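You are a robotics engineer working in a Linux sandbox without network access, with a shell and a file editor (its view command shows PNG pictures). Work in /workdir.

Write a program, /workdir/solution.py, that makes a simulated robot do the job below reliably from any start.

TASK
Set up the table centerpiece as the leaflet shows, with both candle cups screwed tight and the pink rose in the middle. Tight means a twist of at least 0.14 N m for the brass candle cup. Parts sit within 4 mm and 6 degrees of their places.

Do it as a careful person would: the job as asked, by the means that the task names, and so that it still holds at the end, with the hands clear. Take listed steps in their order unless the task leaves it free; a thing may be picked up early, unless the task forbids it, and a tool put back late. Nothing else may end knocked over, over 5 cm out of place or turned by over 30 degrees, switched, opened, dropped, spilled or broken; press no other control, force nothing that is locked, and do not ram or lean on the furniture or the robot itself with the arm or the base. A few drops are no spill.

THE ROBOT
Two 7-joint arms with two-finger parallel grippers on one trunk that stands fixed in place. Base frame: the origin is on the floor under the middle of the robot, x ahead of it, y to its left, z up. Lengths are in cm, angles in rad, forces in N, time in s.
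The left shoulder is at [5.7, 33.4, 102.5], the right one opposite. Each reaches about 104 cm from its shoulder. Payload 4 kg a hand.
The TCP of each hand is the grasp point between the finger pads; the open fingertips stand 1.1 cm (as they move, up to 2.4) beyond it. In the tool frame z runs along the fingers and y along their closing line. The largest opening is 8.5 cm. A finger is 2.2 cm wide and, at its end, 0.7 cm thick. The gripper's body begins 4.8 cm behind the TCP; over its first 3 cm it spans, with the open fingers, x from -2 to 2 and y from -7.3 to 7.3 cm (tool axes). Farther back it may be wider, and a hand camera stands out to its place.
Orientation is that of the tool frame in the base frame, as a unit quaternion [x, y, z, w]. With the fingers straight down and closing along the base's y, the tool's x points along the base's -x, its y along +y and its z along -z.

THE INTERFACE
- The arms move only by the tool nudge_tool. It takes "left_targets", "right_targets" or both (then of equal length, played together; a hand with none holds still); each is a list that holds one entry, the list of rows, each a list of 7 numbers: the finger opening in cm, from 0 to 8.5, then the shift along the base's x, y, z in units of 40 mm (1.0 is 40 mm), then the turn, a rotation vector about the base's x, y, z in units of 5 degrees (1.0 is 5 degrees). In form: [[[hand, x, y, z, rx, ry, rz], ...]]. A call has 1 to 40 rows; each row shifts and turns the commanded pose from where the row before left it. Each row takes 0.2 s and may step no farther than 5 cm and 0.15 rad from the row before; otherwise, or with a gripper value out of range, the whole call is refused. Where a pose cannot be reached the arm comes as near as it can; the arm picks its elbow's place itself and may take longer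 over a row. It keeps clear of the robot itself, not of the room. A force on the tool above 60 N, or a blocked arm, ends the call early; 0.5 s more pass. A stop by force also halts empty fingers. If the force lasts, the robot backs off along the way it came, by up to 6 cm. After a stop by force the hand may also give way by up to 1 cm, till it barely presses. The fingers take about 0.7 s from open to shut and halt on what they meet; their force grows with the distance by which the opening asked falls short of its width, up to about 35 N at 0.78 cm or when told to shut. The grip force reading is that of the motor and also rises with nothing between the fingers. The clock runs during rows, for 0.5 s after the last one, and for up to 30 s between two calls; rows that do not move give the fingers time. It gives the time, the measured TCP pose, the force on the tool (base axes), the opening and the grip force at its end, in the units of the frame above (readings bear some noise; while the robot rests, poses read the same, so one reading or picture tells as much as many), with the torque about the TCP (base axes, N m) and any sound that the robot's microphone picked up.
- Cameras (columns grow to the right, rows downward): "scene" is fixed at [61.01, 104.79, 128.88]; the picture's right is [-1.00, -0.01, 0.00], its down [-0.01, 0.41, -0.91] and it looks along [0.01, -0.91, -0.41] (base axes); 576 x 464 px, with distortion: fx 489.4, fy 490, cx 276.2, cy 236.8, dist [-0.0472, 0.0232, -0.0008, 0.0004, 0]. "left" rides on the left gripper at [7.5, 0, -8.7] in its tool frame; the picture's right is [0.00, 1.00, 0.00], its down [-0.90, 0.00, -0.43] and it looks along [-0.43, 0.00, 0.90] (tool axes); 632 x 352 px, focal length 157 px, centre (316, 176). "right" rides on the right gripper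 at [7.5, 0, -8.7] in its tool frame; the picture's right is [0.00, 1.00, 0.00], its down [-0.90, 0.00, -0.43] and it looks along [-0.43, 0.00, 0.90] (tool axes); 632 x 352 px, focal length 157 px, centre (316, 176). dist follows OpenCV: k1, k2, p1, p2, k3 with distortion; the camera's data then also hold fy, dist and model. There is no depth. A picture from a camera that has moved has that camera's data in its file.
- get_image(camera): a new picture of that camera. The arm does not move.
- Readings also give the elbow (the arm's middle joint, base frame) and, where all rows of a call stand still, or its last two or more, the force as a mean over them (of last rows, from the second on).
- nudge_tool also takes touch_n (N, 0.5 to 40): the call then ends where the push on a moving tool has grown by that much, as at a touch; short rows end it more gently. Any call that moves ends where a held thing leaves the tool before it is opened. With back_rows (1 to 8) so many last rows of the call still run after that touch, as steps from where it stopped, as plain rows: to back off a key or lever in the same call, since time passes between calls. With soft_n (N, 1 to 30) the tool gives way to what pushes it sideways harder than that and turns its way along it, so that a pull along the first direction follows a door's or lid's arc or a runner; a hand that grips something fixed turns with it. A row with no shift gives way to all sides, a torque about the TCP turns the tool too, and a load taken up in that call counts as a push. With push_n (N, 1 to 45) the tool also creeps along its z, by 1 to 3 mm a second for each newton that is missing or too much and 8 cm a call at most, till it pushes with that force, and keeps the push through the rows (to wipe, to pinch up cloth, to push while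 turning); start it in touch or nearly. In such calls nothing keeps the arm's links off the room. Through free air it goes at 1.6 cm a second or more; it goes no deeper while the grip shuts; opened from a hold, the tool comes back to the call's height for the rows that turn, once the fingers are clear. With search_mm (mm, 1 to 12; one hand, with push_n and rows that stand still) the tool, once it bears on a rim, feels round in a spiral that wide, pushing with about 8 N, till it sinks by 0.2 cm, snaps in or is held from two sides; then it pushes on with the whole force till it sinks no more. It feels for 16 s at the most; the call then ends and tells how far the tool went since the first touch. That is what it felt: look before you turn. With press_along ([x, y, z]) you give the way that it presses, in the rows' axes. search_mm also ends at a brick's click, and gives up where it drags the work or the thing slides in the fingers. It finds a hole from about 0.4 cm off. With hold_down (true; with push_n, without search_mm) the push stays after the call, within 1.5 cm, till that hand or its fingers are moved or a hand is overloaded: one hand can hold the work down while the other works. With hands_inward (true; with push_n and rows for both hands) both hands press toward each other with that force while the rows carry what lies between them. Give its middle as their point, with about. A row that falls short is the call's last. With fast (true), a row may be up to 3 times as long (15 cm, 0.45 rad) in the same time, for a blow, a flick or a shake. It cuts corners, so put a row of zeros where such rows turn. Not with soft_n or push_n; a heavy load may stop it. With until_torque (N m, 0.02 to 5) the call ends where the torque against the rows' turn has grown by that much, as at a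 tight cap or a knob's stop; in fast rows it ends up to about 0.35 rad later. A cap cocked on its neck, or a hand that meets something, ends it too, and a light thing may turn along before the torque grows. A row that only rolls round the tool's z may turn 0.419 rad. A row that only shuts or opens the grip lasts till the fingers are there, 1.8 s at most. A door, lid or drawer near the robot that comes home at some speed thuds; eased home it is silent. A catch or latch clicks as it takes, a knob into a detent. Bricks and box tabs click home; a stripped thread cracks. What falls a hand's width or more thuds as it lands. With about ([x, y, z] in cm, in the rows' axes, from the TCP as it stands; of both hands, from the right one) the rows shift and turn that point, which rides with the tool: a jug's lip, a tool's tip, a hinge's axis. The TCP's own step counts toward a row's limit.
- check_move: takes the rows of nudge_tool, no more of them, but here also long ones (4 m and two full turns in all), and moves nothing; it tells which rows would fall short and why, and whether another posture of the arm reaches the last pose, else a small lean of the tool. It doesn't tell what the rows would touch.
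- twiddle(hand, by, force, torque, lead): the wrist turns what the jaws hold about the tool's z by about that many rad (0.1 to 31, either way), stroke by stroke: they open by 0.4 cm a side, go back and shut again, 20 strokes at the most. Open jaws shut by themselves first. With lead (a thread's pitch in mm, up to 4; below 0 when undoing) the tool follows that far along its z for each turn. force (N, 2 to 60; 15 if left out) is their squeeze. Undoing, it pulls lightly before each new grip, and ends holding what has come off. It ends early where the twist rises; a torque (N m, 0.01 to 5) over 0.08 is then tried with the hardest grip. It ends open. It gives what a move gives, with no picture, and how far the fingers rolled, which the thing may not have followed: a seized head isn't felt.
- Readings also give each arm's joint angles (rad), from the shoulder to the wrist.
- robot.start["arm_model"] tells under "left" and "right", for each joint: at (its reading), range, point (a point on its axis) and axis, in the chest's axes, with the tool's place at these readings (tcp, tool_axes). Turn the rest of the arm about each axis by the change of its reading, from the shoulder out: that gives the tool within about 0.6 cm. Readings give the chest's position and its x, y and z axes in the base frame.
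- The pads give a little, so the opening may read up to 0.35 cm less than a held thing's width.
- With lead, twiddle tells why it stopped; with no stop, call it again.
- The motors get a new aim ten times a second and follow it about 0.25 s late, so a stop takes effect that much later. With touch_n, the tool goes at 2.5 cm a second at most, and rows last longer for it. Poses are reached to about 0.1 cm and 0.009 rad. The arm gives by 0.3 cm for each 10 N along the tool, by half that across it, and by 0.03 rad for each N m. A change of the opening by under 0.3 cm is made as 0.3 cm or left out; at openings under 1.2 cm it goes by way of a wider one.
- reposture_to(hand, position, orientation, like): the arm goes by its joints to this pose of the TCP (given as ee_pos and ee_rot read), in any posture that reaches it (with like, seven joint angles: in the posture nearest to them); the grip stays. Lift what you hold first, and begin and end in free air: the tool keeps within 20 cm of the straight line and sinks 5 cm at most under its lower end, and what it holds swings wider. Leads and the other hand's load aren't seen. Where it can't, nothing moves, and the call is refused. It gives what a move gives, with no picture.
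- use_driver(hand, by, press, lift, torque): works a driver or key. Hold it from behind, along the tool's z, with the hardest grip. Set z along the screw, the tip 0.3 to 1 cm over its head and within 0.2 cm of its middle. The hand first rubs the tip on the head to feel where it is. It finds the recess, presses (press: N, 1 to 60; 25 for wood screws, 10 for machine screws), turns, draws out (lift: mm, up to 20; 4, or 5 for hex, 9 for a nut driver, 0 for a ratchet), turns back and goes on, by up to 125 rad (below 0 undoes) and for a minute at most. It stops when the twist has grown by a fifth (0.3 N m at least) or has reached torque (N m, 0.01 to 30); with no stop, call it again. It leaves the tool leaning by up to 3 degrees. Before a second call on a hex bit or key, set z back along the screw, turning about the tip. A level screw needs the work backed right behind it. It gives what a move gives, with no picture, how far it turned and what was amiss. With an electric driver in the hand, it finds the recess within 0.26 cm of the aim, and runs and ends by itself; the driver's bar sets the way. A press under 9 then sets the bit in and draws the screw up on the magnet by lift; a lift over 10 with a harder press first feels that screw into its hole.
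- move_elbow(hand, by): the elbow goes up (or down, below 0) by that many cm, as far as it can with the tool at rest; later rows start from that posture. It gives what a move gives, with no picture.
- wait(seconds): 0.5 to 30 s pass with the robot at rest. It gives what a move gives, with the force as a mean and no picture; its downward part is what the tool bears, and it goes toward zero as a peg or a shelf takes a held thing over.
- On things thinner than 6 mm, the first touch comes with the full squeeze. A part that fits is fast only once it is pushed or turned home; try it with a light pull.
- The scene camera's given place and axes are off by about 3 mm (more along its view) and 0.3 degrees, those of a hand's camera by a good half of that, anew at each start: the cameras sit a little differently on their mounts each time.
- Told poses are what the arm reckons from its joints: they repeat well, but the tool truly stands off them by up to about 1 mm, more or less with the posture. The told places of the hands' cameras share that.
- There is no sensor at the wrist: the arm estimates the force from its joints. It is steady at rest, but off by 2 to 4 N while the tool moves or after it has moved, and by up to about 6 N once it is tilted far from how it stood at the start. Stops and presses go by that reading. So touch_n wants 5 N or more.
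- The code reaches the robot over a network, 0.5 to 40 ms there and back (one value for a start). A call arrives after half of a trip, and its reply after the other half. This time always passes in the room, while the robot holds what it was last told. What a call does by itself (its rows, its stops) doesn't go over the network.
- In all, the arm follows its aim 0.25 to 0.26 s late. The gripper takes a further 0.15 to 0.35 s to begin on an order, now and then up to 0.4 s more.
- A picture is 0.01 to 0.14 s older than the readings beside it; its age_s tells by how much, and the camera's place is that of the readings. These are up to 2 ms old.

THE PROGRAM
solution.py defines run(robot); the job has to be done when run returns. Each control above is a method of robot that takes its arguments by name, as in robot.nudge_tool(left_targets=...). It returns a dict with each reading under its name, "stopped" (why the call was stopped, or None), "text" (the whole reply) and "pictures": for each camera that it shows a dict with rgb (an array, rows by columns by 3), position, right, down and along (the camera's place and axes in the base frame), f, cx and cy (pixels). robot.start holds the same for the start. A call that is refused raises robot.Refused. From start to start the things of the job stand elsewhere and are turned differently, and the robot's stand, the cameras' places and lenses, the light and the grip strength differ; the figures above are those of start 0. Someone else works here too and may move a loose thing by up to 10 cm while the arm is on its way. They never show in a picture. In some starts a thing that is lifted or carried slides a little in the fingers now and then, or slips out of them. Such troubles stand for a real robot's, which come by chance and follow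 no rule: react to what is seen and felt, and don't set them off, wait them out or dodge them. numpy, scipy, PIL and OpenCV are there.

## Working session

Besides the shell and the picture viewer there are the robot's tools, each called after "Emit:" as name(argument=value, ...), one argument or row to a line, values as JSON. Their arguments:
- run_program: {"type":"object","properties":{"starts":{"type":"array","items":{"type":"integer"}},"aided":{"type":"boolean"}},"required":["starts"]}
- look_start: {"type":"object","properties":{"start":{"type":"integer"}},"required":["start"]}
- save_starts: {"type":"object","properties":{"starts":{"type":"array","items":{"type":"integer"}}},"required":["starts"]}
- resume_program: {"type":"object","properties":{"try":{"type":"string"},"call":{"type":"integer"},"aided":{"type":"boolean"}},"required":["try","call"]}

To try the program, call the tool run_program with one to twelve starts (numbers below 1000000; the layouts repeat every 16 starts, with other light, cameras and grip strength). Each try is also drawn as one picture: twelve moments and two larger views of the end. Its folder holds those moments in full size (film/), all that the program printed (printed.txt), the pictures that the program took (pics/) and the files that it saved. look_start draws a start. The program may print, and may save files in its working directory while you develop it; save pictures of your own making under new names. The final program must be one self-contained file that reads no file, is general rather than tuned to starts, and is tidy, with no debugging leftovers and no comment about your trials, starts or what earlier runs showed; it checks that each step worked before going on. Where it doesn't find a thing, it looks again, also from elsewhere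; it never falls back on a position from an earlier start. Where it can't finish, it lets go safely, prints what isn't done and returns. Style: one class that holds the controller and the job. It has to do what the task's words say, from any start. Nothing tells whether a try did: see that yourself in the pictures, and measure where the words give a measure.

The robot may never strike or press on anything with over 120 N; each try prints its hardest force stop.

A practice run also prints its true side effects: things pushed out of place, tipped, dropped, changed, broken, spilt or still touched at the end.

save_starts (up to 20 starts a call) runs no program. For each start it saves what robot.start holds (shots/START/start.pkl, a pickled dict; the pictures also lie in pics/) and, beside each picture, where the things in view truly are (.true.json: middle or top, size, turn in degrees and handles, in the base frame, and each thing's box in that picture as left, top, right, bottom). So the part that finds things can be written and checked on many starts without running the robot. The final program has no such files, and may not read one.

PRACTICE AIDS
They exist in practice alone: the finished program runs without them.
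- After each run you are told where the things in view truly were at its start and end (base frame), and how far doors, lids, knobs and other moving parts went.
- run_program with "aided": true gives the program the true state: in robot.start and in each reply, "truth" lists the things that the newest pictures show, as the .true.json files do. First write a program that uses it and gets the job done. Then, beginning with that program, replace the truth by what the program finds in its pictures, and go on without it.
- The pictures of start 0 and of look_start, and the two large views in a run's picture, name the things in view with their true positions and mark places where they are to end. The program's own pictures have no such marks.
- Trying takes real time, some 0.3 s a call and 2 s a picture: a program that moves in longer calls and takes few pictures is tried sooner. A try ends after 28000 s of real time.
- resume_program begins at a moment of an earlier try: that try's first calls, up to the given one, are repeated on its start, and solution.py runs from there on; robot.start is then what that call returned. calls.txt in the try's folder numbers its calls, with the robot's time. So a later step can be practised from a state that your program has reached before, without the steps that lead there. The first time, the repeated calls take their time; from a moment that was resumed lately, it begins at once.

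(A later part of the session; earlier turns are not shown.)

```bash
            cover = carried(key[chosen], balls)
            clear = (cover[..., Z] - cover[..., 3]).min(-1) > TABLE + 0.2
            clear[clear] = clearance(cover[clear], solids) > margin
            chosen = chosen[clear]
        if not len(chosen):
            return {}
        gap = clearance(carried(through(keys[:, chosen], 2.5, 0.25), balls), solids).min(-1)
        offset, work = wrist_offset(hand, keys[0, chosen]), keys[0, chosen]
        facing = (unit(offset[:, :2]) * (work[:, :2, X] + work[:, :2, Z])).sum(-1)
        costs = costs[chosen] + 4 * ramp(gap, margin + 1.5, margin) ** 2 + 0.4 * (1 - facing) + ramp(
            reach.max(0)[chosen], REACH - 3, REACH)
        order = [i for i in np.argsort(costs) if gap[i] > margin]
        order = [i for group in np.unique(groups) for i in [i for i in order if groups[chosen[i]] == group][:keep]]
        if not order:
            return {}
        chosen, costs = chosen[order], costs[order]
        paths = through(keys[:, chosen], 2.5, 0.12)
        postures = np.stack([inverse(hand, paths[:, 0], swivel, flip)
                             for swivel in (-0.5, 0, 0.5, 1.0) for flip in (1, -1)], 1)
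        which, how = np.nonzero(joint_room(postures) > 0.2)
        if not len(which):
            return {}
        tracks = follow(hand, postures[which, how], paths[which])
        totals = costs[which] + self.strain(hand, tracks, paths[which], solids)
        best = {}
        for k in np.argsort(totals):
            i = chosen[which[k]]
            if np.isfinite(totals[k]) and groups[i] not in best:
                best[groups[i]] = Record(hand=hand, index=i, cost=totals[k], keys=keys[:, i], path=paths[which[k]],
                                         track=tracks[k], opening=opening)
        return best

    @staticmethod
    def resting(hand):
        return Record(hand=hand, path=REST[hand][None],
                      track=follow(hand, inverse(hand, REST[hand], 0.0, 1), REST[hand][None]))

    def around(self, hand, ignore=()):
        """The obstacles for one arm while the other rests."""
        return self.obstacles(ignore) + arm_solids(OTHER[hand], self.resting(OTHER[hand]).track[0])

    def pick_routes(self, hand, part, ways, ignore=()):
        """For each way to hold a part, the best route: look, look closer, grasp, lift."""
        others = [solid for thing in self.loose + self.furnishings[3:] for solid in solids_of(thing)
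                  if not any(thing is other for other in (part, *ignore))]
        rise = shift(z=np.arange(0.4, 9, 0.4)) @ part.pose
        if clearance(carried(rise, part_balls(part.kind)), others).min() < -0.3:
            return {}
        turns = turn(Z, AZIMUTHS)
        grasp = (part.pose @ turns @ np.array([way.tool for way in ways])[:, None]).reshape(-1, 4, 4)
        near = grasp @ shift(z=-6)
        groups = np.repeat(np.arange(len(ways)), len(turns))
        solids, opening = self.around(hand, ignore), STEPS[part.kind].opening
        cover = carried(grasp, hand_balls(opening))
        crowded = clearance(cover, solids_of(part)) < 0.15
        solids = self.around(hand, (part, *ignore))
        return self.routes(hand, [shift(z=7) @ near, near, grasp, shift(z=9) @ grasp], groups, opening, solids,
                           np.where(crowded, np.inf, 0))

    def set_routes(self, hand, kind, ways, target, spot, ignore=()):
        """For each way to hold a part, the best route to a place: above, home, (stroke,) back, up."""
        step = STEPS[kind]
        rise = 4.0 if spot is None else step.entry - step.home + 2.5
        others = [solid for thing in self.loose for solid in solids_of(thing)
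                  if not any(thing is other for other in ignore)]
        if clearance(carried(shift(z=np.arange(0, rise + 4)) @ target, part_balls(kind)), others).min() < 0.4:
            return {}
        turns = turn(Z, AZIMUTHS)
        tools = np.array([way.tool for way in ways])[:, None]
        home = (target @ turns @ tools).reshape(-1, 4, 4)
        above = shift(z=rise + 4) @ home
        if spot is not None:
            home = shift(z=np.repeat([self.short_of_home(kind, way.tool) for way in ways], len(turns))) @ home
        keys = [above, home]
        if kind == "cup" and spot is not None:
            arcs = np.array([way.arc for way in ways])[:, None]
            keys += [(target @ turn(Z, AZIMUTHS - share * arcs) @ tools).reshape(-1, 4, 4) for share in (0.5, 1, 0.5, 0)]
        back = home @ shift(z=-6)
        routes = self.routes(hand, keys + [back, shift(z=5) @ back], np.repeat(np.arange(len(ways)), len(turns)),
                             step.opening, self.around(hand, ignore))
        for group, route in routes.items():
            route.spot, route.target, route.arc = spot, target, ways[group].arc
        return routes

    @staticmethod
    def short_of_home(kind, tool):
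        """How far a rose that is held low on its stem has to slide by itself, as the fingers stay over the tube."""
        pads = place(tool, np.array([[0, 0, 1.5]]))[0, Z]
        return max(10.2 - pads, 0) if kind == "rose" else 0.0

    def open_spots(self, part):
        spots = [spot for spot in STEPS[part.kind].places if (part.kind, spot) not in self.mounted]
        return [spot for spot in spots if part.kind != "rose" or part.pink == (spot == 0)]

    def plans(self, parts, targets, ignore=()):
        """The best grasp and routes for each part, hand and target; a target is a pose and its spot on the base."""
        kind, found = parts[0].kind, []
        ways = grasps(kind)
        for hand in HANDS:
            picks = [self.pick_routes(hand, part, ways, ignore) for part in parts]
            usable = sorted({group for routes in picks for group in routes})
            for target, spot in targets if usable else ():
                leaving = parts if len(parts) == 1 else []
                sets = self.set_routes(hand, kind, [ways[i] for i in usable], target, spot, (*ignore, *leaving))
                for part, routes in zip(parts, picks):
                    options = [(routes[i].cost + sets[k].cost + ways[i].cost, i, k) for k, i in enumerate(usable)
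                               if i in routes and k in sets and (spot is None or spot in self.open_spots(part))]
                    if options:
                        cost, i, k = min(options)
                        found.append(Record(part=part, cost=cost, way=ways[i], pick=routes[i], set=sets[k]))
        return sorted(found, key=lambda plan: plan.cost)

    def free_places(self, part):
        """Poses in which a part could wait on a bare patch of the table, the roomiest first."""
        points = place(self.base.pose, grid(np.arange(-24, 46, 3), np.arange(-18, 19, 2), [0]))
        poses = shift(*points.T)
        if part.kind in ("rose", "candle"):
            lean, radius = (83.5, 0.3) if part.kind == "rose" else (91, 1.05)
            lying = turn(Z, np.radians(np.arange(0, 360, 15))) @ shift(-9, 0, radius) @ turn(Y, np.radians(lean))
            poses = (poses[:, None] @ self.base.pose @ shift(*-self.base.pose[:3, 3] @ self.base.pose[:3, :3])
                     @ lying).reshape(-1, 4, 4)
        balls = carried(poses, part_balls(part.kind)[::-3])
        room = np.minimum(clearance(balls, self.obstacles([part])), 7)
        bare = share_at(self.bare, np.concatenate([balls[..., :2], np.full_like(balls[..., :1], TABLE)], -1)).min(-1)
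        middles = balls[..., :2].mean(-2)
        costs = np.where((bare > 0.6) & (room > 1.8), length(middles - [55, 10]) / 15 - room, np.inf)
        found = []
        while len(found) < 10 and np.isfinite(costs.min()):
            k = costs.argmin()
            found.append((poses[k], None))
            costs[(length(middles - middles[k]) < 7) & (poses[:, :3, Z] @ poses[k, :3, Z] > 0.7)] = np.inf
        return found

    def choose(self, kind):
        """The next part to move and how: to its place on the base, or else out of the way or into better reach."""
        parts = [part for part in self.loose if part.kind == kind and self.open_spots(part)]
        if not parts:
            raise RuntimeError(f"no {kind} is in sight")
        spots = sorted({spot for part in parts for spot in self.open_spots(part)})
        targets = [(self.place_of(kind, spot), spot) for spot in spots]
        plans = self.plans(parts, targets)
        if plans:
            # The part whose best plan is the most awkward goes first, while there is the most room.
            best = [next(plan for plan in plans if plan.part is part) for part in parts
                    if any(plan.part is part for plan in plans)]
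            part = max(best, key=lambda plan: plan.cost).part
            return min((plan for plan in plans if plan.part is part),
                       key=lambda plan: plan.cost - 0.05 * plan.set.target[X, 3])
        ends = np.array([part.pose[:3, 3] for part in parts] + [target[:3, 3] for target, _ in targets])

        def remoteness(thing):
            return min(distance(solid, ends).min() for solid in solids_of(thing))

        others = sorted((thing for thing in self.loose if thing.kind != kind), key=remoteness)[:3]
        for thing in itertools.chain((other for other in others if self.plans(parts, targets, [other])), parts, others):
            plans = self.plans([thing], self.free_places(thing))
            if plans:
                return plans[0]
        raise RuntimeError(f"no {kind} can be brought to its place")

    # ------------------------------------------------------------ travelling

    def passable(self, hand, path, balls, solids, margin):
        """Whether the tool keeps a margin along a path, or at least gains room from both of its ends on."""
        cover = carried(path, balls)
        gaps = np.minimum(clearance(cover, solids), (cover[..., Z] - cover[..., 3]).min(-1) - TABLE)
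        run = np.concatenate([[0], np.cumsum(length(np.diff(path[:, :3, 3], axis=0)))])
        needed = np.minimum(gaps[0] + 0.1 * (run - 4).clip(0), gaps[-1] + 0.1 * (run[-1] - run - 4).clip(0)) - 0.2
        return (gaps > np.minimum(needed, margin)).all()

    def travel(self, route, detour=True):
        """Brings a hand to the start of a route, in a posture from which it can follow that route."""
        hand = route.hand
        here, goal, joints = self.tcp(hand), route.path[0], self.joints(hand)
        solids = self.obstacles() + arm_solids(OTHER[hand], self.joints(OTHER[hand]))
        balls = self.tool_balls(hand)
        onward = np.concatenate([route.path[:1], route.path])
        planned = self.strain(hand, np.concatenate([route.track[:1], route.track]), onward, solids)
        lowest = max(here[Z, 3], goal[Z, 3])
        for level in lowest + np.array([0, 4, 8, 13, 19, 26]):
            keys = [raised(hand, here, level), raised(hand, goal, level), goal]
            path = through([here] + keys)
            if self.passable(hand, path, balls, solids, 2.5):
                track = follow(hand, joints, path)
                if (np.isfinite(self.strain(hand, track, path, solids))
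                        and self.strain(hand, follow(hand, track[-1], onward), onward, solids) < planned + 0.6):
                    self.move(hand, keys)
                    return
        for level in max(lowest, TABLE + 28) + np.array([0, 5, 10, 16]):
            up, down = through([here, raised(hand, here, level)]), through([goal, raised(hand, goal, level)])
            rise, descent = follow(hand, joints, up), follow(hand, route.track[0], down)
            swing = np.linspace(rise[-1], descent[-1], 40)
            path = forward(hand, swing)[7]
            tips = path[:, :3, 3]
            line = unit(tips[-1] - tips[0])
            strays = length(tips - tips[0] - np.outer(((tips - tips[0]) @ line).clip(0, length(tips[-1] - tips[0])), line))
            if (strays.max() < 18 and tips[:, Z].min() > level - 4.5
                    and self.passable(hand, np.concatenate([up, path, down[::-1]]), balls, solids, 3.0)
                    and all(np.isfinite(self.strain(hand, *leg, solids))
                            for leg in ((rise, up), (swing, path), (descent, down)))):
                self.move(hand, [up[-1]])
                try:
                    self.call("reposture_to", hand=hand, position=down[-1, :3, 3].tolist(), like=descent[-1].tolist(),
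                              orientation=Rotation.from_matrix(down[-1, :3, :3]).as_quat().tolist())
                except self.robot.Refused:
                    here, joints = self.tcp(hand), self.joints(hand)
                    continue
                if self.state["stopped"]:
                    raise RuntimeError(f"the {hand} arm was stopped: {self.state['stopped']}")
                self.move(hand, [goal])
                return
        if not detour:
            raise RuntimeError(f"the {hand} arm has no clear way")
        # By way of an easy posture high over the middle of the arm's range.
        easy = look_pose(52, 20 * SIDE[hand], 0, 25, 42)
        self.travel(Record(hand=hand, path=easy[None], track=follow(hand, inverse(hand, easy, 0.0, 1), easy[None])), False)
        self.travel(route, False)

    def rest(self, hand):
        if length(self.tcp(hand)[:3, 3] - REST[hand][:3, 3]) > 1:
            route = self.resting(hand)
            if self.holds(hand):
                route.path = shift(z=6) @ route.path
                route.track = follow(hand, route.track[0], route.path)
            self.travel(route)

    # ------------------------------------------------------------ looking

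    def view(self, camera):
        picture = self.robot.get_image(camera=camera)["pictures"][camera]
        balls = [arm_balls(hand, self.joints(hand), hand_balls(self.state[hand + "_width"])) for hand in HANDS]
        return make_view(camera, picture, np.concatenate(balls), self.corrections[camera])

    def tour(self):
        """Pictures of the whole table from both hands; each later tour stands a little elsewhere and lower."""
        views = []
        aside = (0, 0) if not self.surveys else 4 * np.array([np.cos(2.4 * self.surveys), np.sin(2.4 * self.surveys)])
        for hand in ("right", "left"):
            self.rest(OTHER[hand])
            for x, y, azimuth, lean in SURVEY[hand]:
                heights = np.array([25, 28, 31, 36, 42] if self.surveys else [31, 31])
                poses = np.array([look_pose(x + aside[0], y + aside[1], azimuth, lean, height) for height in heights])
                solids = self.around(hand)
                gaps = clearance(carried(poses, self.tool_balls(hand)), solids)
                routes = self.routes(hand, [poses, poses], np.zeros(len(poses), int), 8.5, solids,
                                     np.where(gaps > 3, heights / 10, np.inf))
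                if routes:
                    self.travel(routes[0])
                    self.call("wait", seconds=0.5)
                    views.append(self.view(hand))
        self.rest("left")
        self.surveys += 1
        return views + [self.view("scene")]

    @staticmethod
    def slack(thing, spread=1.0):
        """How far a thing at rest may be off: boards and upright parts only slide, others may also tilt."""
        if thing.kind not in PARTS:
            return thing.pose, np.array([spread, spread, 0.02, 1e-4, 1e-4, spread / 15])
        middle = thing.pose @ shift(z=np.mean(PARTS[thing.kind].shows))
        if abs(thing.pose[Z, Z]) < 0.995:
            return middle, spread * np.array([1, 1, 1, 0.1, 0.1, 1e-4])
        tilt = 0.02 if thing.kind == "rose" else 0.003
        return middle, np.array([spread, spread, 0.03, tilt, tilt, 1e-4])

    def stand(self, part):
        """Gives an upright part the height of what it stands on."""
        if part.pose[Z, Z] > 0.995:
            ground = np.append(part.pose[:2, 3], TABLE + 1)
            sunk = [distance(solids_of(board)[0], ground) < 0 for board in self.furnishings[:3]]
            floor = {"rose": 0.6, "cup": BOARD}.get(part.kind, 1.2)
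            if not (sunk[0] and part.kind != "cup"):
                part.pose[Z, 3] = TABLE + floor * any(sunk)
        elif part.pose[Z, Z] < -0.995:
            part.pose[Z, 3] = TABLE + PARTS[part.kind].drums[-1][2]

    def survey(self):
        """Looks the table over and finds the furnishings, the mounted parts and the loose ones anew."""
        views = self.tour()
        found = find_furnishings(views)
        if min(thing.score for thing in found) < 0.25:
            raise RuntimeError("the base, a rack or the leaflet is not in sight")
        if self.furnishings and found[0].pose[:3, X] @ self.base.pose[:3, X] < 0:
            found[0].pose = found[0].pose @ turn(Z, np.pi)
        self.furnishings, self.loose = found, []
        boards = found[:3]
        spreads = {camera: spread / (3 if self.surveys > 1 else 1) for camera, spread in MOUNT_SPREADS.items()}
        refine(boards, views, [pair for pair in self.occluders() if pair[0].kind not in PARTS],
               [self.slack(board, 2) for board in boards], (6, 4, 3, 2, 2), spreads)
        for (kind, spot), part in self.mounted.items():
            part.pose = self.place_of(kind, spot)
        for key in [key for key, part in self.mounted.items() if not self.sits(part, views)]:
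            del self.mounted[key]
        for kind, step in STEPS.items():
            wanted = len(step.places) - sum(part.kind == kind for part in self.mounted.values())
            wanted -= self.held is not None and self.held.part.kind == kind
            self.loose += self.find(kind, wanted, views) if wanted else []
        corrections = refine(boards + self.loose, views, self.occluders(),
                             [self.slack(thing) for thing in boards + self.loose], (3, 2, 2), spreads)
        if self.surveys == 1:
            self.corrections = corrections
        floor = np.array([[*ROOM[0, :2], TABLE], [*ROOM[1, :2], TABLE + CELL]])
        self.bare = vote(views, "grey", floor, [solids_of(board)[0] for board in boards])
        self.bare.share = ndimage.minimum_filter(ndimage.median_filter(self.bare.share, (5, 5, 1)), (9, 9, 1))
        count = len(self.loose) + len(self.mounted) + (self.held is not None)
        return count == sum(len(step.places) for step in STEPS.values())

    def find(self, kind, wanted, views):
        solids = [solid for thing, solid in self.occluders() if thing.kind not in PARTS or thing.kind == kind]
        found = []
        for part in find_parts(views, kind, wanted + 1, solids):
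            self.stand(part)
            refine([part], views, self.occluders(), [self.slack(part)], (4, 3, 2, 2))
            middle = place(part.pose, np.array([[0, 0, np.mean(PARTS[kind].shows)]]))
            twin = any(distance(solids_of(other)[0], middle)[0] < 0.7 for other in found)
            if part.score > 0.3 and part.support > 0.35 and part.score + part.support > 0.9 and not twin:
                part.pink = kind == "rose" and seen_share(views, "pink", head_points(part.pose)) > 0.25
                found.append(part)
        return sorted(found, key=lambda part: -part.score)[:wanted]

    def sits(self, part, views):
        """Whether the pictures show a mounted part in its place."""
        home, part.pose = part.pose, part.pose.copy()
        refine([part], views, self.occluders(), [(home, np.array([0.1, 0.1, 0.5, 0.07, 0.07, 1e-4]))], (6, 4, 3, 2, 2))
        seen, part.pose = np.linalg.inv(home) @ part.pose, home
        return part.support > 0.25 and length(seen[:3, 3]) < 0.6 and seen[Z, Z] > np.cos(np.radians(7))

    def sight(self, part, views):
        """Corrects a loose part's pose from close pictures."""
        before = part.pose
        refine([part], views, self.occluders(), [self.slack(part, 0.3)], (6, 4, 3, 2))
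        if part.support < 0.35:
            part.pose = before
            raise RuntimeError(f"the {part.kind} is no longer where it was")

    def watch(self, route):
        """Sends the free hand to where its camera sees a held part and its place from the side; tells if it did."""
        hand = OTHER[route.hand]
        kind = self.held.part.kind
        target = route.target[:3, 3] + [0, 0, STEPS[kind].entry - STEPS[kind].home + 4]
        options = grid(AZIMUTHS, np.radians([45, 60, 75]), (15, 21, 28, 38))
        poses = shift(*target) @ aim(options[:, 0], options[:, 1]) @ shift(z=-options[:, 2])
        lenses = place(poses, np.array([[7.5, 0, -8.7]]))
        sight = target + (lenses - target) * np.linspace(0.1, 0.9, 24)[:, None]
        tool = carried(shift(z=-4) @ route.path[0], hand_balls(self.state[route.hand + "_width"]))
        hidden = (length(sight[:, :, None] - tool[:, :3]) < tool[:, 3] + 0.5).any((1, 2))
        for thing, solid in self.occluders():
            hidden |= distance(solid, sight).min(-1) < 0.3
        sideways = np.abs(unit(lenses[:, 0] - target) @ route.path[0, :3, Y])
        solids = self.obstacles() + [solid for joints in route.track[::5] for solid in arm_solids(route.hand, joints)]
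        found = self.routes(hand, [poses, poses], np.zeros(len(poses), int), self.opening[hand], solids,
                            options[:, 2] / 10 + 3 * (1 - sideways) + 4 * hidden, margin=4, keep=12)
        if found:
            self.travel(found[0])
        return bool(found)

    def gauge(self, cameras):
        """Measures how the held part sits in the hand, and where the base is, in fresh pictures."""
        hand, part = self.held.hand, self.held.part
        views = [self.view(camera) for camera in cameras]
        spreads = {camera: np.repeat([0.1, 0.001], 3) for camera in cameras if camera != hand}
        pads = self.tcp(hand) @ shift(z=1.3)
        slack = np.array([0.5, 0.04, 0.5, 0.008, 0.15, 0.008])
        refine([part, self.base], views, self.occluders(), [(pads, slack), self.slack(self.base, 0.1)],
               (8, 6, 4, 3, 2, 2), spreads)
        self.held.hold = np.linalg.inv(self.tcp(hand)) @ part.pose
        if self.base.support < 0.4:
            raise RuntimeError("the base is no longer where it was")
        return views

    # ------------------------------------------------------------ the steps of the job

    def pick(self, plan):
        route, part = plan.pick, plan.part
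        hand, step = route.hand, STEPS[part.kind]
        self.rest(OTHER[hand])
        if abs(self.opening[hand] - step.opening) > 0.1:
            self.grip(hand, step.opening)
        self.travel(route)
        tool = np.linalg.inv(part.pose) @ route.keys[2]
        views = [self.view(hand), self.view("scene")]
        self.sight(part, views)
        self.move(hand, [part.pose @ tool @ shift(z=-6)] * 2, stride=2)
        closest = self.view(hand)
        self.sight(part, views[:1] + [closest, self.view("scene")])
        grasp = part.pose @ tool
        self.settle(hand, grasp @ shift(z=-5))
        if self.move(hand, [grasp], stride=0.5, touch_n=9) and length(self.tcp(hand)[:3, 3] - grasp[:3, 3]) > 0.3:
            self.move(hand, [grasp @ shift(z=-6)], stride=1.5)
            raise RuntimeError(f"the fingers met something on their way to the {part.kind}")
        self.grip(hand, 0)
        if not step.widths[0] < self.state[hand + "_width"] < step.widths[1]:
            self.grip(hand, step.opening)
            self.move(hand, [grasp @ shift(z=-6)], stride=1.5)
            raise RuntimeError(f"the fingers did not close on the {part.kind}")
        self.loose = [other for other in self.loose if other is not part]
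        # The jaws have centred the part between them.
        hold = np.linalg.inv(self.tcp(hand)) @ part.pose
        axis = hold[:3, Z] * [1, 0, 1]
        hold[:3, :3] = spin(np.cross(hold[:3, Z], unit(axis)))[:3, :3] @ hold[:3, :3]
        hold[:3, 3] = (np.linalg.inv(self.tcp(hand)) @ grasp @ np.linalg.inv(tool))[:3, 3] * [1, 0, 1]
        self.held = Record(hand=hand, part=part, hold=hold, failures=0, aside=plan.set.spot is None)
        self.move(hand, [shift(z=4) @ self.tcp(hand)], stride=0.8)
        self.move(hand, [shift(z=9) @ grasp], stride=1.5)

    def route_for_held(self, wish=None):
        """The best route for the held part as it sits now: to the base, or else to a bare patch of the table."""
        hand, part = self.held.hand, self.held.part
        tool = np.linalg.inv(self.held.hold)
        arcs = (180, 120, 90, 75, 60, 45, 35) if part.kind == "cup" else (0,)
        ways = [Record(tool=tool, arc=np.radians(arc), cost=120 / max(arc, 1)) for arc in arcs]
        spots = [] if self.held.aside or self.held.failures > 1 else self.open_spots(part)
        wished = [] if wish is None else [(wish.target if wish.spot is None else self.place_of(part.kind, wish.spot),
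                                           wish.spot)]
        for targets in (wished, [(self.place_of(part.kind, spot), spot) for spot in spots], None):
            found = [(route.cost + ways[group].cost, route)
                     for target, spot in (self.free_places(part) if targets is None else targets)
                     for group, route in self.set_routes(hand, part.kind, ways, target, spot).items()]
            if found:
                return min(found, key=lambda pair: pair[0])[1]
        raise RuntimeError(f"there is no place within reach for the held {part.kind}")

    def tool_over(self, target, like):
        """The tool pose, close to another, that puts the held part in a target pose whatever its own turn."""
        pose = like @ self.held.hold
        tilt = np.cross(pose[:3, Z], target[:3, Z])
        pose = spin(unit(tilt) * np.arctan2(length(tilt), pose[:3, Z] @ target[:3, Z])) @ pose
        pose[:3, 3] = target[:3, 3]
        return pose @ np.linalg.inv(self.held.hold)

    def let_go(self, route):
        hand, part = self.held.hand, self.held.part
        self.held = None
        self.grip(hand, STEPS[part.kind].opening)
        back = self.tcp(hand) @ shift(z=-6)
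        self.move(hand, [back], stride=1.2)
        self.move(hand, [shift(z=5) @ back])

    def put_aside(self, route):
        hand, part = self.held.hand, self.held.part
        self.travel(route)
        self.move(hand, [self.tool_over(shift(z=2) @ route.target, route.keys[1])], stride=1, touch_n=8)
        self.move(hand, [self.tool_over(shift(z=-0.05) @ route.target, route.keys[1])], stride=0.2, touch_n=5)
        self.let_go(route)
        self.loose.append(part)
        self.sight(part, [self.view(hand), self.view("scene")])

    def mount(self, route):
        hand, part, spot = self.held.hand, self.held.part, route.spot
        kind, step = part.kind, STEPS[part.kind]
        self.travel(route)
        cameras = [hand, "scene"] + ([OTHER[hand]] if self.watch(route) else [])

        def over(height, aside=(0, 0)):
            return self.tool_over(self.base.pose @ shift(spot + aside[0], aside[1], height), route.keys[1])

        self.gauge(cameras)
        self.move(hand, [over(step.entry + 2.5)], stride=1, touch_n=8)
        for aside in [(0, 0), (0, 0), *ring(0.4 if kind == "rose" else 0.18, 0, 6)[[0, 3, 1, 4, 2, 5], :2]]:
            self.settle(hand, over(step.entry + 1))
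            self.gauge(cameras)
            self.settle(hand, over(step.entry + 0.5, aside))
            short = self.short_of_home(kind, np.linalg.inv(self.held.hold))
            depth = step.home + (THREAD_DEPTH if kind == "cup" else short)
            self.move(hand, [over(depth - (0 if short else 0.3), aside)], stride=0.2, touch_n=5.5)
            if part.pose[Z, 3] - self.base.pose[Z, 3] < depth + (1.5 if kind == "rose" else 0.3):
                break
            self.move(hand, [shift(z=1) @ self.tcp(hand)], stride=0.5)
        else:
            self.held.failures += 1
            self.move(hand, [over(step.entry + 6)], stride=1)
            raise RuntimeError(f"the {kind} does not go into its place")
        if kind == "cup":
            self.held = None
            self.screw(hand, part, route)
            self.held = Record(hand=hand, part=part)
        self.let_go(route)
        part.pose = self.place_of(kind, spot)
        self.mounted[kind, spot] = part
        if not self.sits(part, [self.view(camera) for camera in cameras]):
            raise RuntimeError(f"the {kind} was not seen in its place")

    def twist(self, hand, axis):
        """The torque on the tool about an upright axis, anticlockwise from above."""
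        lever = (self.tcp(hand)[:3, 3] - axis) / 100
        return self.state[hand + "_ft_torque"][Z] + np.cross(lever, self.state[hand + "_ft_force"])[Z]

    def screw(self, hand, cup, route):
        """Turns a cup down its stud stroke by stroke, till it resists a twist."""
        start, axis = self.tcp(hand), cup.pose[:3, 3]
        turned = 0.0

        def swing(begin, end, sink, **guards):
            angles = np.linspace(begin, end, int(abs(end - begin) / 0.105) + 2)[1:]
            drop = np.minimum((turned + sink * (angles - begin)) * THREAD_PITCH / (2 * np.pi), THREAD_DEPTH)
            return self.move(hand, shift(*axis) @ shift(z=-drop) @ turn(Z, -angles) @ shift(*-axis) @ start,
                             sweep=0.14, **guards)

        def angle():
            change = self.tcp(hand)[:3, :3] @ start[:3, :3].T
            return route.arc / 2 + wrap(np.arctan2(change[X, Y], change[X, X]) - route.arc / 2)

        for _ in range(int(10 * np.pi / route.arc) + 6):
            begin = angle()
            stopped = swing(begin, route.arc, True, until_torque=0.3)
            turned += angle() - begin
            self.grip(hand, STEPS["cup"].opening - 0.6)
            swing(angle(), 0, False)
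            if stopped or turned > 6.2 * np.pi:
                swing(0, 0.1, False)
                free = self.twist(hand, axis)
                self.grip(hand, 0)
                for end in (0.2, 0.3):
                    swing(end - 0.1, end, False)
                    if self.twist(hand, axis) - free > TIGHT:
                        return
                turned += 0.2
            else:
                self.grip(hand, 0)
        self.grip(hand, STEPS["cup"].opening)
        self.move(hand, [self.tcp(hand) @ shift(z=-8)], stride=1.2)
        raise RuntimeError("the cup does not get tight")

    def missing(self):
        return [(kind, spot) for kind, step in STEPS.items() for spot in step.places if (kind, spot) not in self.mounted]

    def advance(self):
        """Moves one part."""
        wish = None
        if not self.held:
            plan = self.choose(self.missing()[0][0])
            self.pick(plan)
            wish = plan.set
        self.rest(OTHER[self.held.hand])
        route = self.route_for_held(wish)
        if route.spot is None:
            self.put_aside(route)
        else:
            self.mount(route)

    def work(self):
        setbacks, known = 0, False
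        while setbacks < 12:
            try:
                if not known:
                    known = self.survey() or self.survey() or True
                if not self.missing():
                    break
                self.advance()
                known = bool(self.missing())
            except (RuntimeError, self.robot.Refused) as trouble:
                print(f"Setback: {trouble}.")
                setbacks, known = setbacks + 1, False
        if self.missing():
            print("Not done: " + ", ".join(f"the {kind} at {spot:+.1f} cm" for kind, spot in self.missing()) + ".")
        else:
            print("The centerpiece is set up.")


def run(robot):
    Centerpiece(robot).work()
EOF
cat > dev/t7.py <<'EOF'
# offline planning test on the fitted layouts
from lib import *
class Fake:
    Refused=KeyError
    def __init__(s,st): s.start=st
for s in map(int,sys.argv[1:]):
    st=pickle.load(open(f'/workdir/shots/{s}/start.pkl','rb'));c=Centerpiece(Fake(st))
    F,A,C=pickle.load(open(f'/workdir/data/fit{s}.pkl','rb'));V,T=load(s);V=V[1:]
    c.furnishings,c.loose=F,A
    for p in A: p.pink=p.kind=='rose' and seen_share(V,'pink',head_points(p.pose))>.25
    floor = np.array([[*ROOM[0, :2], TABLE], [*ROOM[1, :2], TABLE + CELL]])
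    c.bare = vote(V, "grey", floor, [solids_of(b)[0] for b in F[:3]]);c.bare.share = ndimage.minimum_filter(ndimage.median_filter(c.bare.share, (5, 5, 1)), (9, 9, 1))
    out=[];t0=time.time()
    for _ in range(14):
        if not c.missing(): break
        try: p=c.choose(c.missing()[0][0])
        except RuntimeError as e: out.append('FAIL '+str(e));break
        w=p.way.tool;h=place(w,np.array([[0,0,1.4]]))[0,2]
        out.append('%s%s%s %s h%.0f t%.0f%s c%.1f'%(p.part.kind[:3],'P'*p.part.pink,'*ASIDE' if p.set.spot is None else '%+.0f'%p.set.spot,p.pick.hand[0],h,np.degrees(np.arccos(-w[2,2])),'' if w[0,0]+w[2,0]>0 else 'd',p.cost))
        p.part.pose=p.set.target
        if p.set.spot is not None: c.loose=[x for x in c.loose if x is not p.part];c.mounted[p.part.kind,p.set.spot]=p.part
    print(s,'%.0fs'%(time.time()-t0),' | '.join(out),flush=True)
EOF
cat > dev/par.sh <<'EOF'
cd /workdir/dev; (OMP_NUM_THREADS=1 OPENBLAS_NUM_THREADS=1 python $1 0 1 2 3 4 5 6 7 > /tmp/o1 2>&1 & OMP_NUM_THREADS=1 OPENBLAS_NUM_THREADS=1 python $1 8 9 10 11 12 13 14 15 > /tmp/o2 2>&1; wait); cat /tmp/o1 /tmp/o2
EOF
sh dev/par.sh t6.py >/dev/null; cd dev; python t6s.py | sed -n 6p; sh par.sh t7.py
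```

```text
rose mean [ 0.02 -0.02  0.01  0.19] sd [0.1  0.14 0.06 1.02] max [0.38 0.83 0.15 6.55] sup [0.42 0.78 0.87]
Traceback (most recent call last):
  File "/workdir/dev/t7.py", line 19, in <module>
    out.append('%s%s%s %s h%.0f t%.0f%s c%.1f'%(p.part.kind[:3],'P'*p.part.pink,'*ASIDE' if p.set.spot is None else '%+.0f'%p.set.spot,p.pick.hand[0],h,np.degrees(np.arccos(-w[2,2])),'' if w[0,0]+w[2,0]>0 else 'd',p.cost))
                                                                ~~~^~~~~~~~~~~~
TypeError: can't multiply sequence by non-int of type 'numpy.bool'
Traceback (most recent call last):
  File "/workdir/dev/t7.py", line 19, in <module>
    out.append('%s%s%s %s h%.0f t%.0f%s c%.1f'%(p.part.kind[:3],'P'*p.part.pink,'*ASIDE' if p.set.spot is None else '%+.0f'%p.set.spot,p.pick.hand[0],h,np.degrees(np.arccos(-w[2,2])),'' if w[0,0]+w[2,0]>0 else 'd',p.cost))
                                                                ~~~^~~~~~~~~~~~
TypeError: can't multiply sequence by non-int of type 'numpy.bool'
```

```bash
cd /workdir; wc -l src/*.py; cat src/a_geometry.py
```

```text
  248 src/a_geometry.py
  428 src/b_vision.py
  745 src/c_job.py
 1421 total
"""Sets up the table centerpiece in the leaflet's order: cups, tubes, candles, roses.

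Lengths are in cm. A pose is a 4 x 4 matrix, and most helpers take whole stacks of them.
"""
import itertools
from types import SimpleNamespace as Record

import cv2
import numpy as np
from scipy import ndimage
from scipy.spatial.transform import Rotation

X, Y, Z = 0, 1, 2
HANDS = ("left", "right")
OTHER = {"left": "right", "right": "left"}

# ---------------------------------------------------------------- poses


def turn(axis, angle):
    """The rotation about a coordinate axis."""
    angle = np.asarray(angle, float)
    pose = np.tile(np.eye(4), angle.shape + (1, 1))
    i, j = (axis + 1) % 3, (axis + 2) % 3
    pose[..., i, i] = pose[..., j, j] = np.cos(angle)
    pose[..., j, i] = np.sin(angle)
    pose[..., i, j] = -np.sin(angle)
    return pose


def shift(x=0.0, y=0.0, z=0.0):
    offset = np.stack(np.broadcast_arrays(x, y, z), -1)
    pose = np.tile(np.eye(4), offset.shape[:-1] + (1, 1))
    pose[..., :3, 3] = offset
    return pose


def spin(vector):
    """The rotation that a rotation vector stands for."""
    pose = np.tile(np.eye(4), vector.shape[:-1] + (1, 1))
    pose[..., :3, :3] = Rotation.from_rotvec(vector.reshape(-1, 3)).as_matrix().reshape(vector.shape + (3,))
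    return pose


def place(pose, points):
    """Points given in the frame of a pose, in the frame that holds the pose."""
    return points @ pose[..., :3, :3].swapaxes(-1, -2) + pose[..., None, :3, 3]


def local(pose, points):
    return (points - pose[:3, 3]) @ pose[:3, :3]


def length(vectors):
    return np.linalg.norm(vectors, axis=-1)


def unit(vectors):
    return vectors / np.maximum(length(vectors), 1e-9)[..., None]


def wrap(angle):
    return (angle + np.pi) % (2 * np.pi) - np.pi


def difference(start, end):
    """The shift and the rotation vector from one pose to another, in base axes."""
    change = end[..., :3, :3] @ start[..., :3, :3].swapaxes(-1, -2)
    vector = Rotation.from_matrix(change.reshape(-1, 3, 3)).as_rotvec().reshape(change.shape[:-1])
    return end[..., :3, 3] - start[..., :3, 3], vector


def between(start, end, stride=2.0, sweep=0.08):
    """Evenly spaced poses after start, up to end, along a new third last axis."""
    step, vector = difference(start, end)
    count = int(max(length(step).max() / stride, length(vector).max() / sweep)) + 1
    share = np.arange(1, count + 1)[:, None] / count
    poses = spin(vector[..., None, :] * share) @ start[..., None, :, :]
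    poses[..., :3, 3] = start[..., None, :3, 3] + step[..., None, :] * share
    return poses


def through(keys, stride=2.0, sweep=0.08):
    """Evenly spaced poses along the straight lines through key poses."""
    keys = np.broadcast_arrays(*keys)
    legs = [between(a, b, stride, sweep) for a, b in zip(keys, keys[1:])]
    return np.concatenate([keys[0][..., None, :, :]] + legs, -3)


def aim(azimuth, lean):
    """A tool that leans from straight down toward an azimuth, with its camera on top."""
    return turn(Z, azimuth) @ turn(Y, np.pi - lean) @ turn(Z, np.pi)


def along(foot, axis):
    """A pose at foot whose z is the given axis."""
    axis = unit(np.asarray(axis, float))
    return shift(*foot) @ turn(Z, np.arctan2(axis[Y], axis[X])) @ turn(Y, np.arccos(np.clip(axis[Z], -1, 1)))


# ---------------------------------------------------------------- the robot's arms

SHOULDER = {"left": np.array([6.0, 33.0, 102.5]), "right": np.array([6.0, -33.0, 102.5])}
UPPER_ARM, FOREARM, HAND_LENGTH = 42.08, 31.43, 30.95
LINKS = ((0, 0), (0, 0), (1.18, 0), (0, UPPER_ARM), (-1.28, 0), (0, FOREARM), (0, 0))
SIDE = {"left": 1, "right": -1}
JOINT_SIGN = {"left": np.array([-1, 1, 1, 1, 1, 1, 1]), "right": np.array([1, 1, -1, 1, -1, 1, -1])}
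JOINT_LOW = np.array([-3.054, -2.199, -3.054, 0.035, -3.054, -2.042, -3.054])
JOINT_HIGH = np.array([3.054, 2.199, 3.054, 2.53, 3.054, 2.042, 3.054])
LINK_RADIUS = 5.3
REACH = 72.3


def forward(hand, joints):
    """The frames of the seven joints and of the TCP."""
    angles = joints * JOINT_SIGN[hand]
    frame, frames = shift(*SHOULDER[hand]), []
    for i, (aside, link) in enumerate(LINKS):
        frame = frame @ shift(y=aside * SIDE[hand], z=link) @ turn(Y if i % 2 else Z, angles[..., i])
        frames.append(frame)
    return frames + [frame @ shift(z=HAND_LENGTH) @ turn(Z, np.pi)]


def inverse(hand, pose, swivel, flip):
    """Rough joint angles for a pose; swivel swings the elbow outward from on top, flip (+-1) bends the wrist."""
    reach = wrist_offset(hand, pose)
    bend = np.arccos(np.clip((length(reach) ** 2 - UPPER_ARM ** 2 - FOREARM ** 2) / (2 * UPPER_ARM * FOREARM), -1, 1))
    heading = np.arctan2(reach[..., Y], reach[..., X])
    upper = (turn(Z, heading) @ turn(Y, np.arccos(unit(reach)[..., Z])) @ turn(Z, -swivel * SIDE[hand])
             @ turn(Y, -np.arctan2(FOREARM * np.sin(bend), UPPER_ARM + FOREARM * np.cos(bend))))
    wrist = (upper @ turn(Y, bend)).swapaxes(-1, -2)[..., :3, :3] @ (pose @ turn(Z, np.pi))[..., :3, :3]

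    def euler(m, sign):
        return (np.arctan2(sign * m[..., Y, Z], sign * m[..., X, Z]), sign * np.arccos(np.clip(m[..., Z, Z], -1, 1)),
                np.arctan2(sign * m[..., Z, Y], -sign * m[..., Z, X]))

    ahead = np.where(upper[..., X, Z] * np.cos(heading) + upper[..., Y, Z] * np.sin(heading) < 0, -1, 1)
    return np.stack(np.broadcast_arrays(*euler(upper, ahead), bend, *euler(wrist, flip)), -1) * JOINT_SIGN[hand]


def follow(hand, joints, path):
    """The joint angles along a path, for an arm that always moves its joints least."""
    track = []
    for k in range(path.shape[-3]):
        for _ in range(2):
            frames = forward(hand, joints)
            axes = np.stack([f[..., :3, Y if i % 2 else Z] for i, f in enumerate(frames[:7])], -2)
            arms = np.stack([frames[7][..., :3, 3] - f[..., :3, 3] for f in frames[:7]], -2)
            rates = np.concatenate([np.cross(axes, arms) / 100, axes], -1) * JOINT_SIGN[hand][:, None]
            step, vector = difference(frames[7], path[..., k, :, :])
            error = np.concatenate([step / 100, vector], -1)[..., None]
            change = rates @ np.linalg.solve(rates.swapaxes(-1, -2) @ rates + 1e-5 * np.eye(6), error)
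            joints = joints + np.clip(change[..., 0], -0.3, 0.3)
        track.append(joints)
    return np.stack(track, -2)


def joint_room(joints):
    """How far the joints are from their limits, the least of them."""
    return np.minimum(joints - JOINT_LOW, JOINT_HIGH - joints).min(-1)


def fingertip(opening):
    """How far the fingertips stand beyond the TCP."""
    return np.sqrt(5.75 ** 2 - (opening / 2 - 0.57) ** 2) - 3.3


def hand_balls(opening):
    """Balls (x, y, z, radius) that cover a hand, in its tool frame."""
    gap, tip, wide = opening / 2, fingertip(opening), opening / 8.5
    finger = [(x, gap + 0.4, tip - back, 0.45) for x in (-0.68, 0.68) for back in (0.42, 1.3, 2.2, 3.1)]
    finger += [(0, gap + 1.2, tip - 4.3, 1.35), (0, gap + 1.9, tip - 5.5, 1.4),
               (0, 3.4 + 2.3 * wide, -4.8 - 1.9 * wide, 1.45), (0, 4.2 + 0.8 * wide, -6.4 - 2.2 * wide, 1.5),
               (0, 1 + gap / 2, tip / 2 - 6.7, 1.8)]
    body = [(0, 0, -10, 3.9), (0, 0, -13, 3.9), (7.6, 0, -9.4, 2.1), (5.5, 0, -12.5, 1.8), (-4.6, 0, -9.8, 2.4),
            (-4.6, 0, -11.5, 2.4), (6, 2, -18.5, 3), (6, -2, -18.5, 3)]
    body += [(x, y, -7.4, 1.5) for x in (-2.1, 2.1) for y in (-0.9, 0.9)]
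    body += [(0, 0, z, 4.7) for z in (-17.5, -21.5, -26)]
    return np.array(finger + [(x, -y, z, r) for x, y, z, r in finger] + body)


def carried(pose, balls):
    """Balls that ride on a pose."""
    centres = place(pose, balls[:, :3])
    return np.concatenate([centres, np.broadcast_to(balls[:, 3:], centres.shape[:-1] + (1,))], -1)


def link_balls(frames):
    """Balls that cover an arm from the middle of its upper arm to its wrist."""
    upper = np.array([(0, 0, z, LINK_RADIUS) for z in np.linspace(UPPER_ARM / 2, UPPER_ARM, 4)])
    lower = np.array([(0, 0, z, LINK_RADIUS) for z in np.linspace(FOREARM / 5, FOREARM, 5)])
    return np.concatenate([carried(frames[2], upper), carried(frames[4], lower)], -2)


def arm_balls(hand, joints, balls):
    frames = forward(hand, joints)
    return np.concatenate([carried(frames[7], balls), link_balls(frames)], -2)


def wrist_offset(hand, pose):
    return pose[..., :3, 3] - HAND_LENGTH * pose[..., :3, Z] - SHOULDER[hand]


def raised(hand, pose, level):
    """A pose lifted to a level, and drawn toward the shoulder as far as the arm's reach demands."""
    if level < pose[Z, 3] + 0.1:
        return pose
    pose = shift(z=level - pose[Z, 3]) @ pose
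    offset = wrist_offset(hand, pose)
    excess = max(length(offset[:2]) - np.sqrt(max(REACH ** 2 - offset[Z] ** 2, 0)) + 0.5, 0)
    return shift(*-excess * unit(offset[:2])) @ pose


# ---------------------------------------------------------------- solids


def block(pose, half):
    return Record(pose=pose, half=np.array(half, float))


def drum(pose, radius, low, high):
    return Record(pose=pose @ shift(z=(low + high) / 2), half=np.array([radius, (high - low) / 2]))


def distance(solid, points):
    """From points to the surface of a block or drum, below zero inside it."""
    offsets = np.abs(local(solid.pose, points))
    if len(solid.half) == 2:
        offsets = np.stack([np.hypot(offsets[..., X], offsets[..., Y]), offsets[..., Z]], -1)
    offsets = offsets - solid.half
    return length(np.maximum(offsets, 0)) + np.minimum(offsets.max(-1), 0)


def clearance(balls, solids):
    """The least gap between each set of balls and the solids."""
    gaps = np.full(balls.shape[:-1], 99.0)
    for solid in solids:
        near = length(balls[..., :3] - solid.pose[:3, 3]) < length(solid.half) + 10
        gaps[near] = np.minimum(gaps[near], distance(solid, balls[near][:, :3]) - balls[near][:, 3])
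    return gaps.min(-1)


def arm_solids(hand, joints):
    """Solids that cover a whole arm."""
    frames = forward(hand, joints)
    return [drum(frames[2], LINK_RADIUS, -5, UPPER_ARM + 5), drum(frames[4], LINK_RADIUS, -5, FOREARM + 5),
            drum(frames[7], 4.8, -HAND_LENGTH - 5, -6), block(frames[7] @ shift(1.5, 0, -14), (8.5, 4.5, 7.5)),
            block(frames[7] @ shift(z=-4), (2, 7.3, 6.4))]
```

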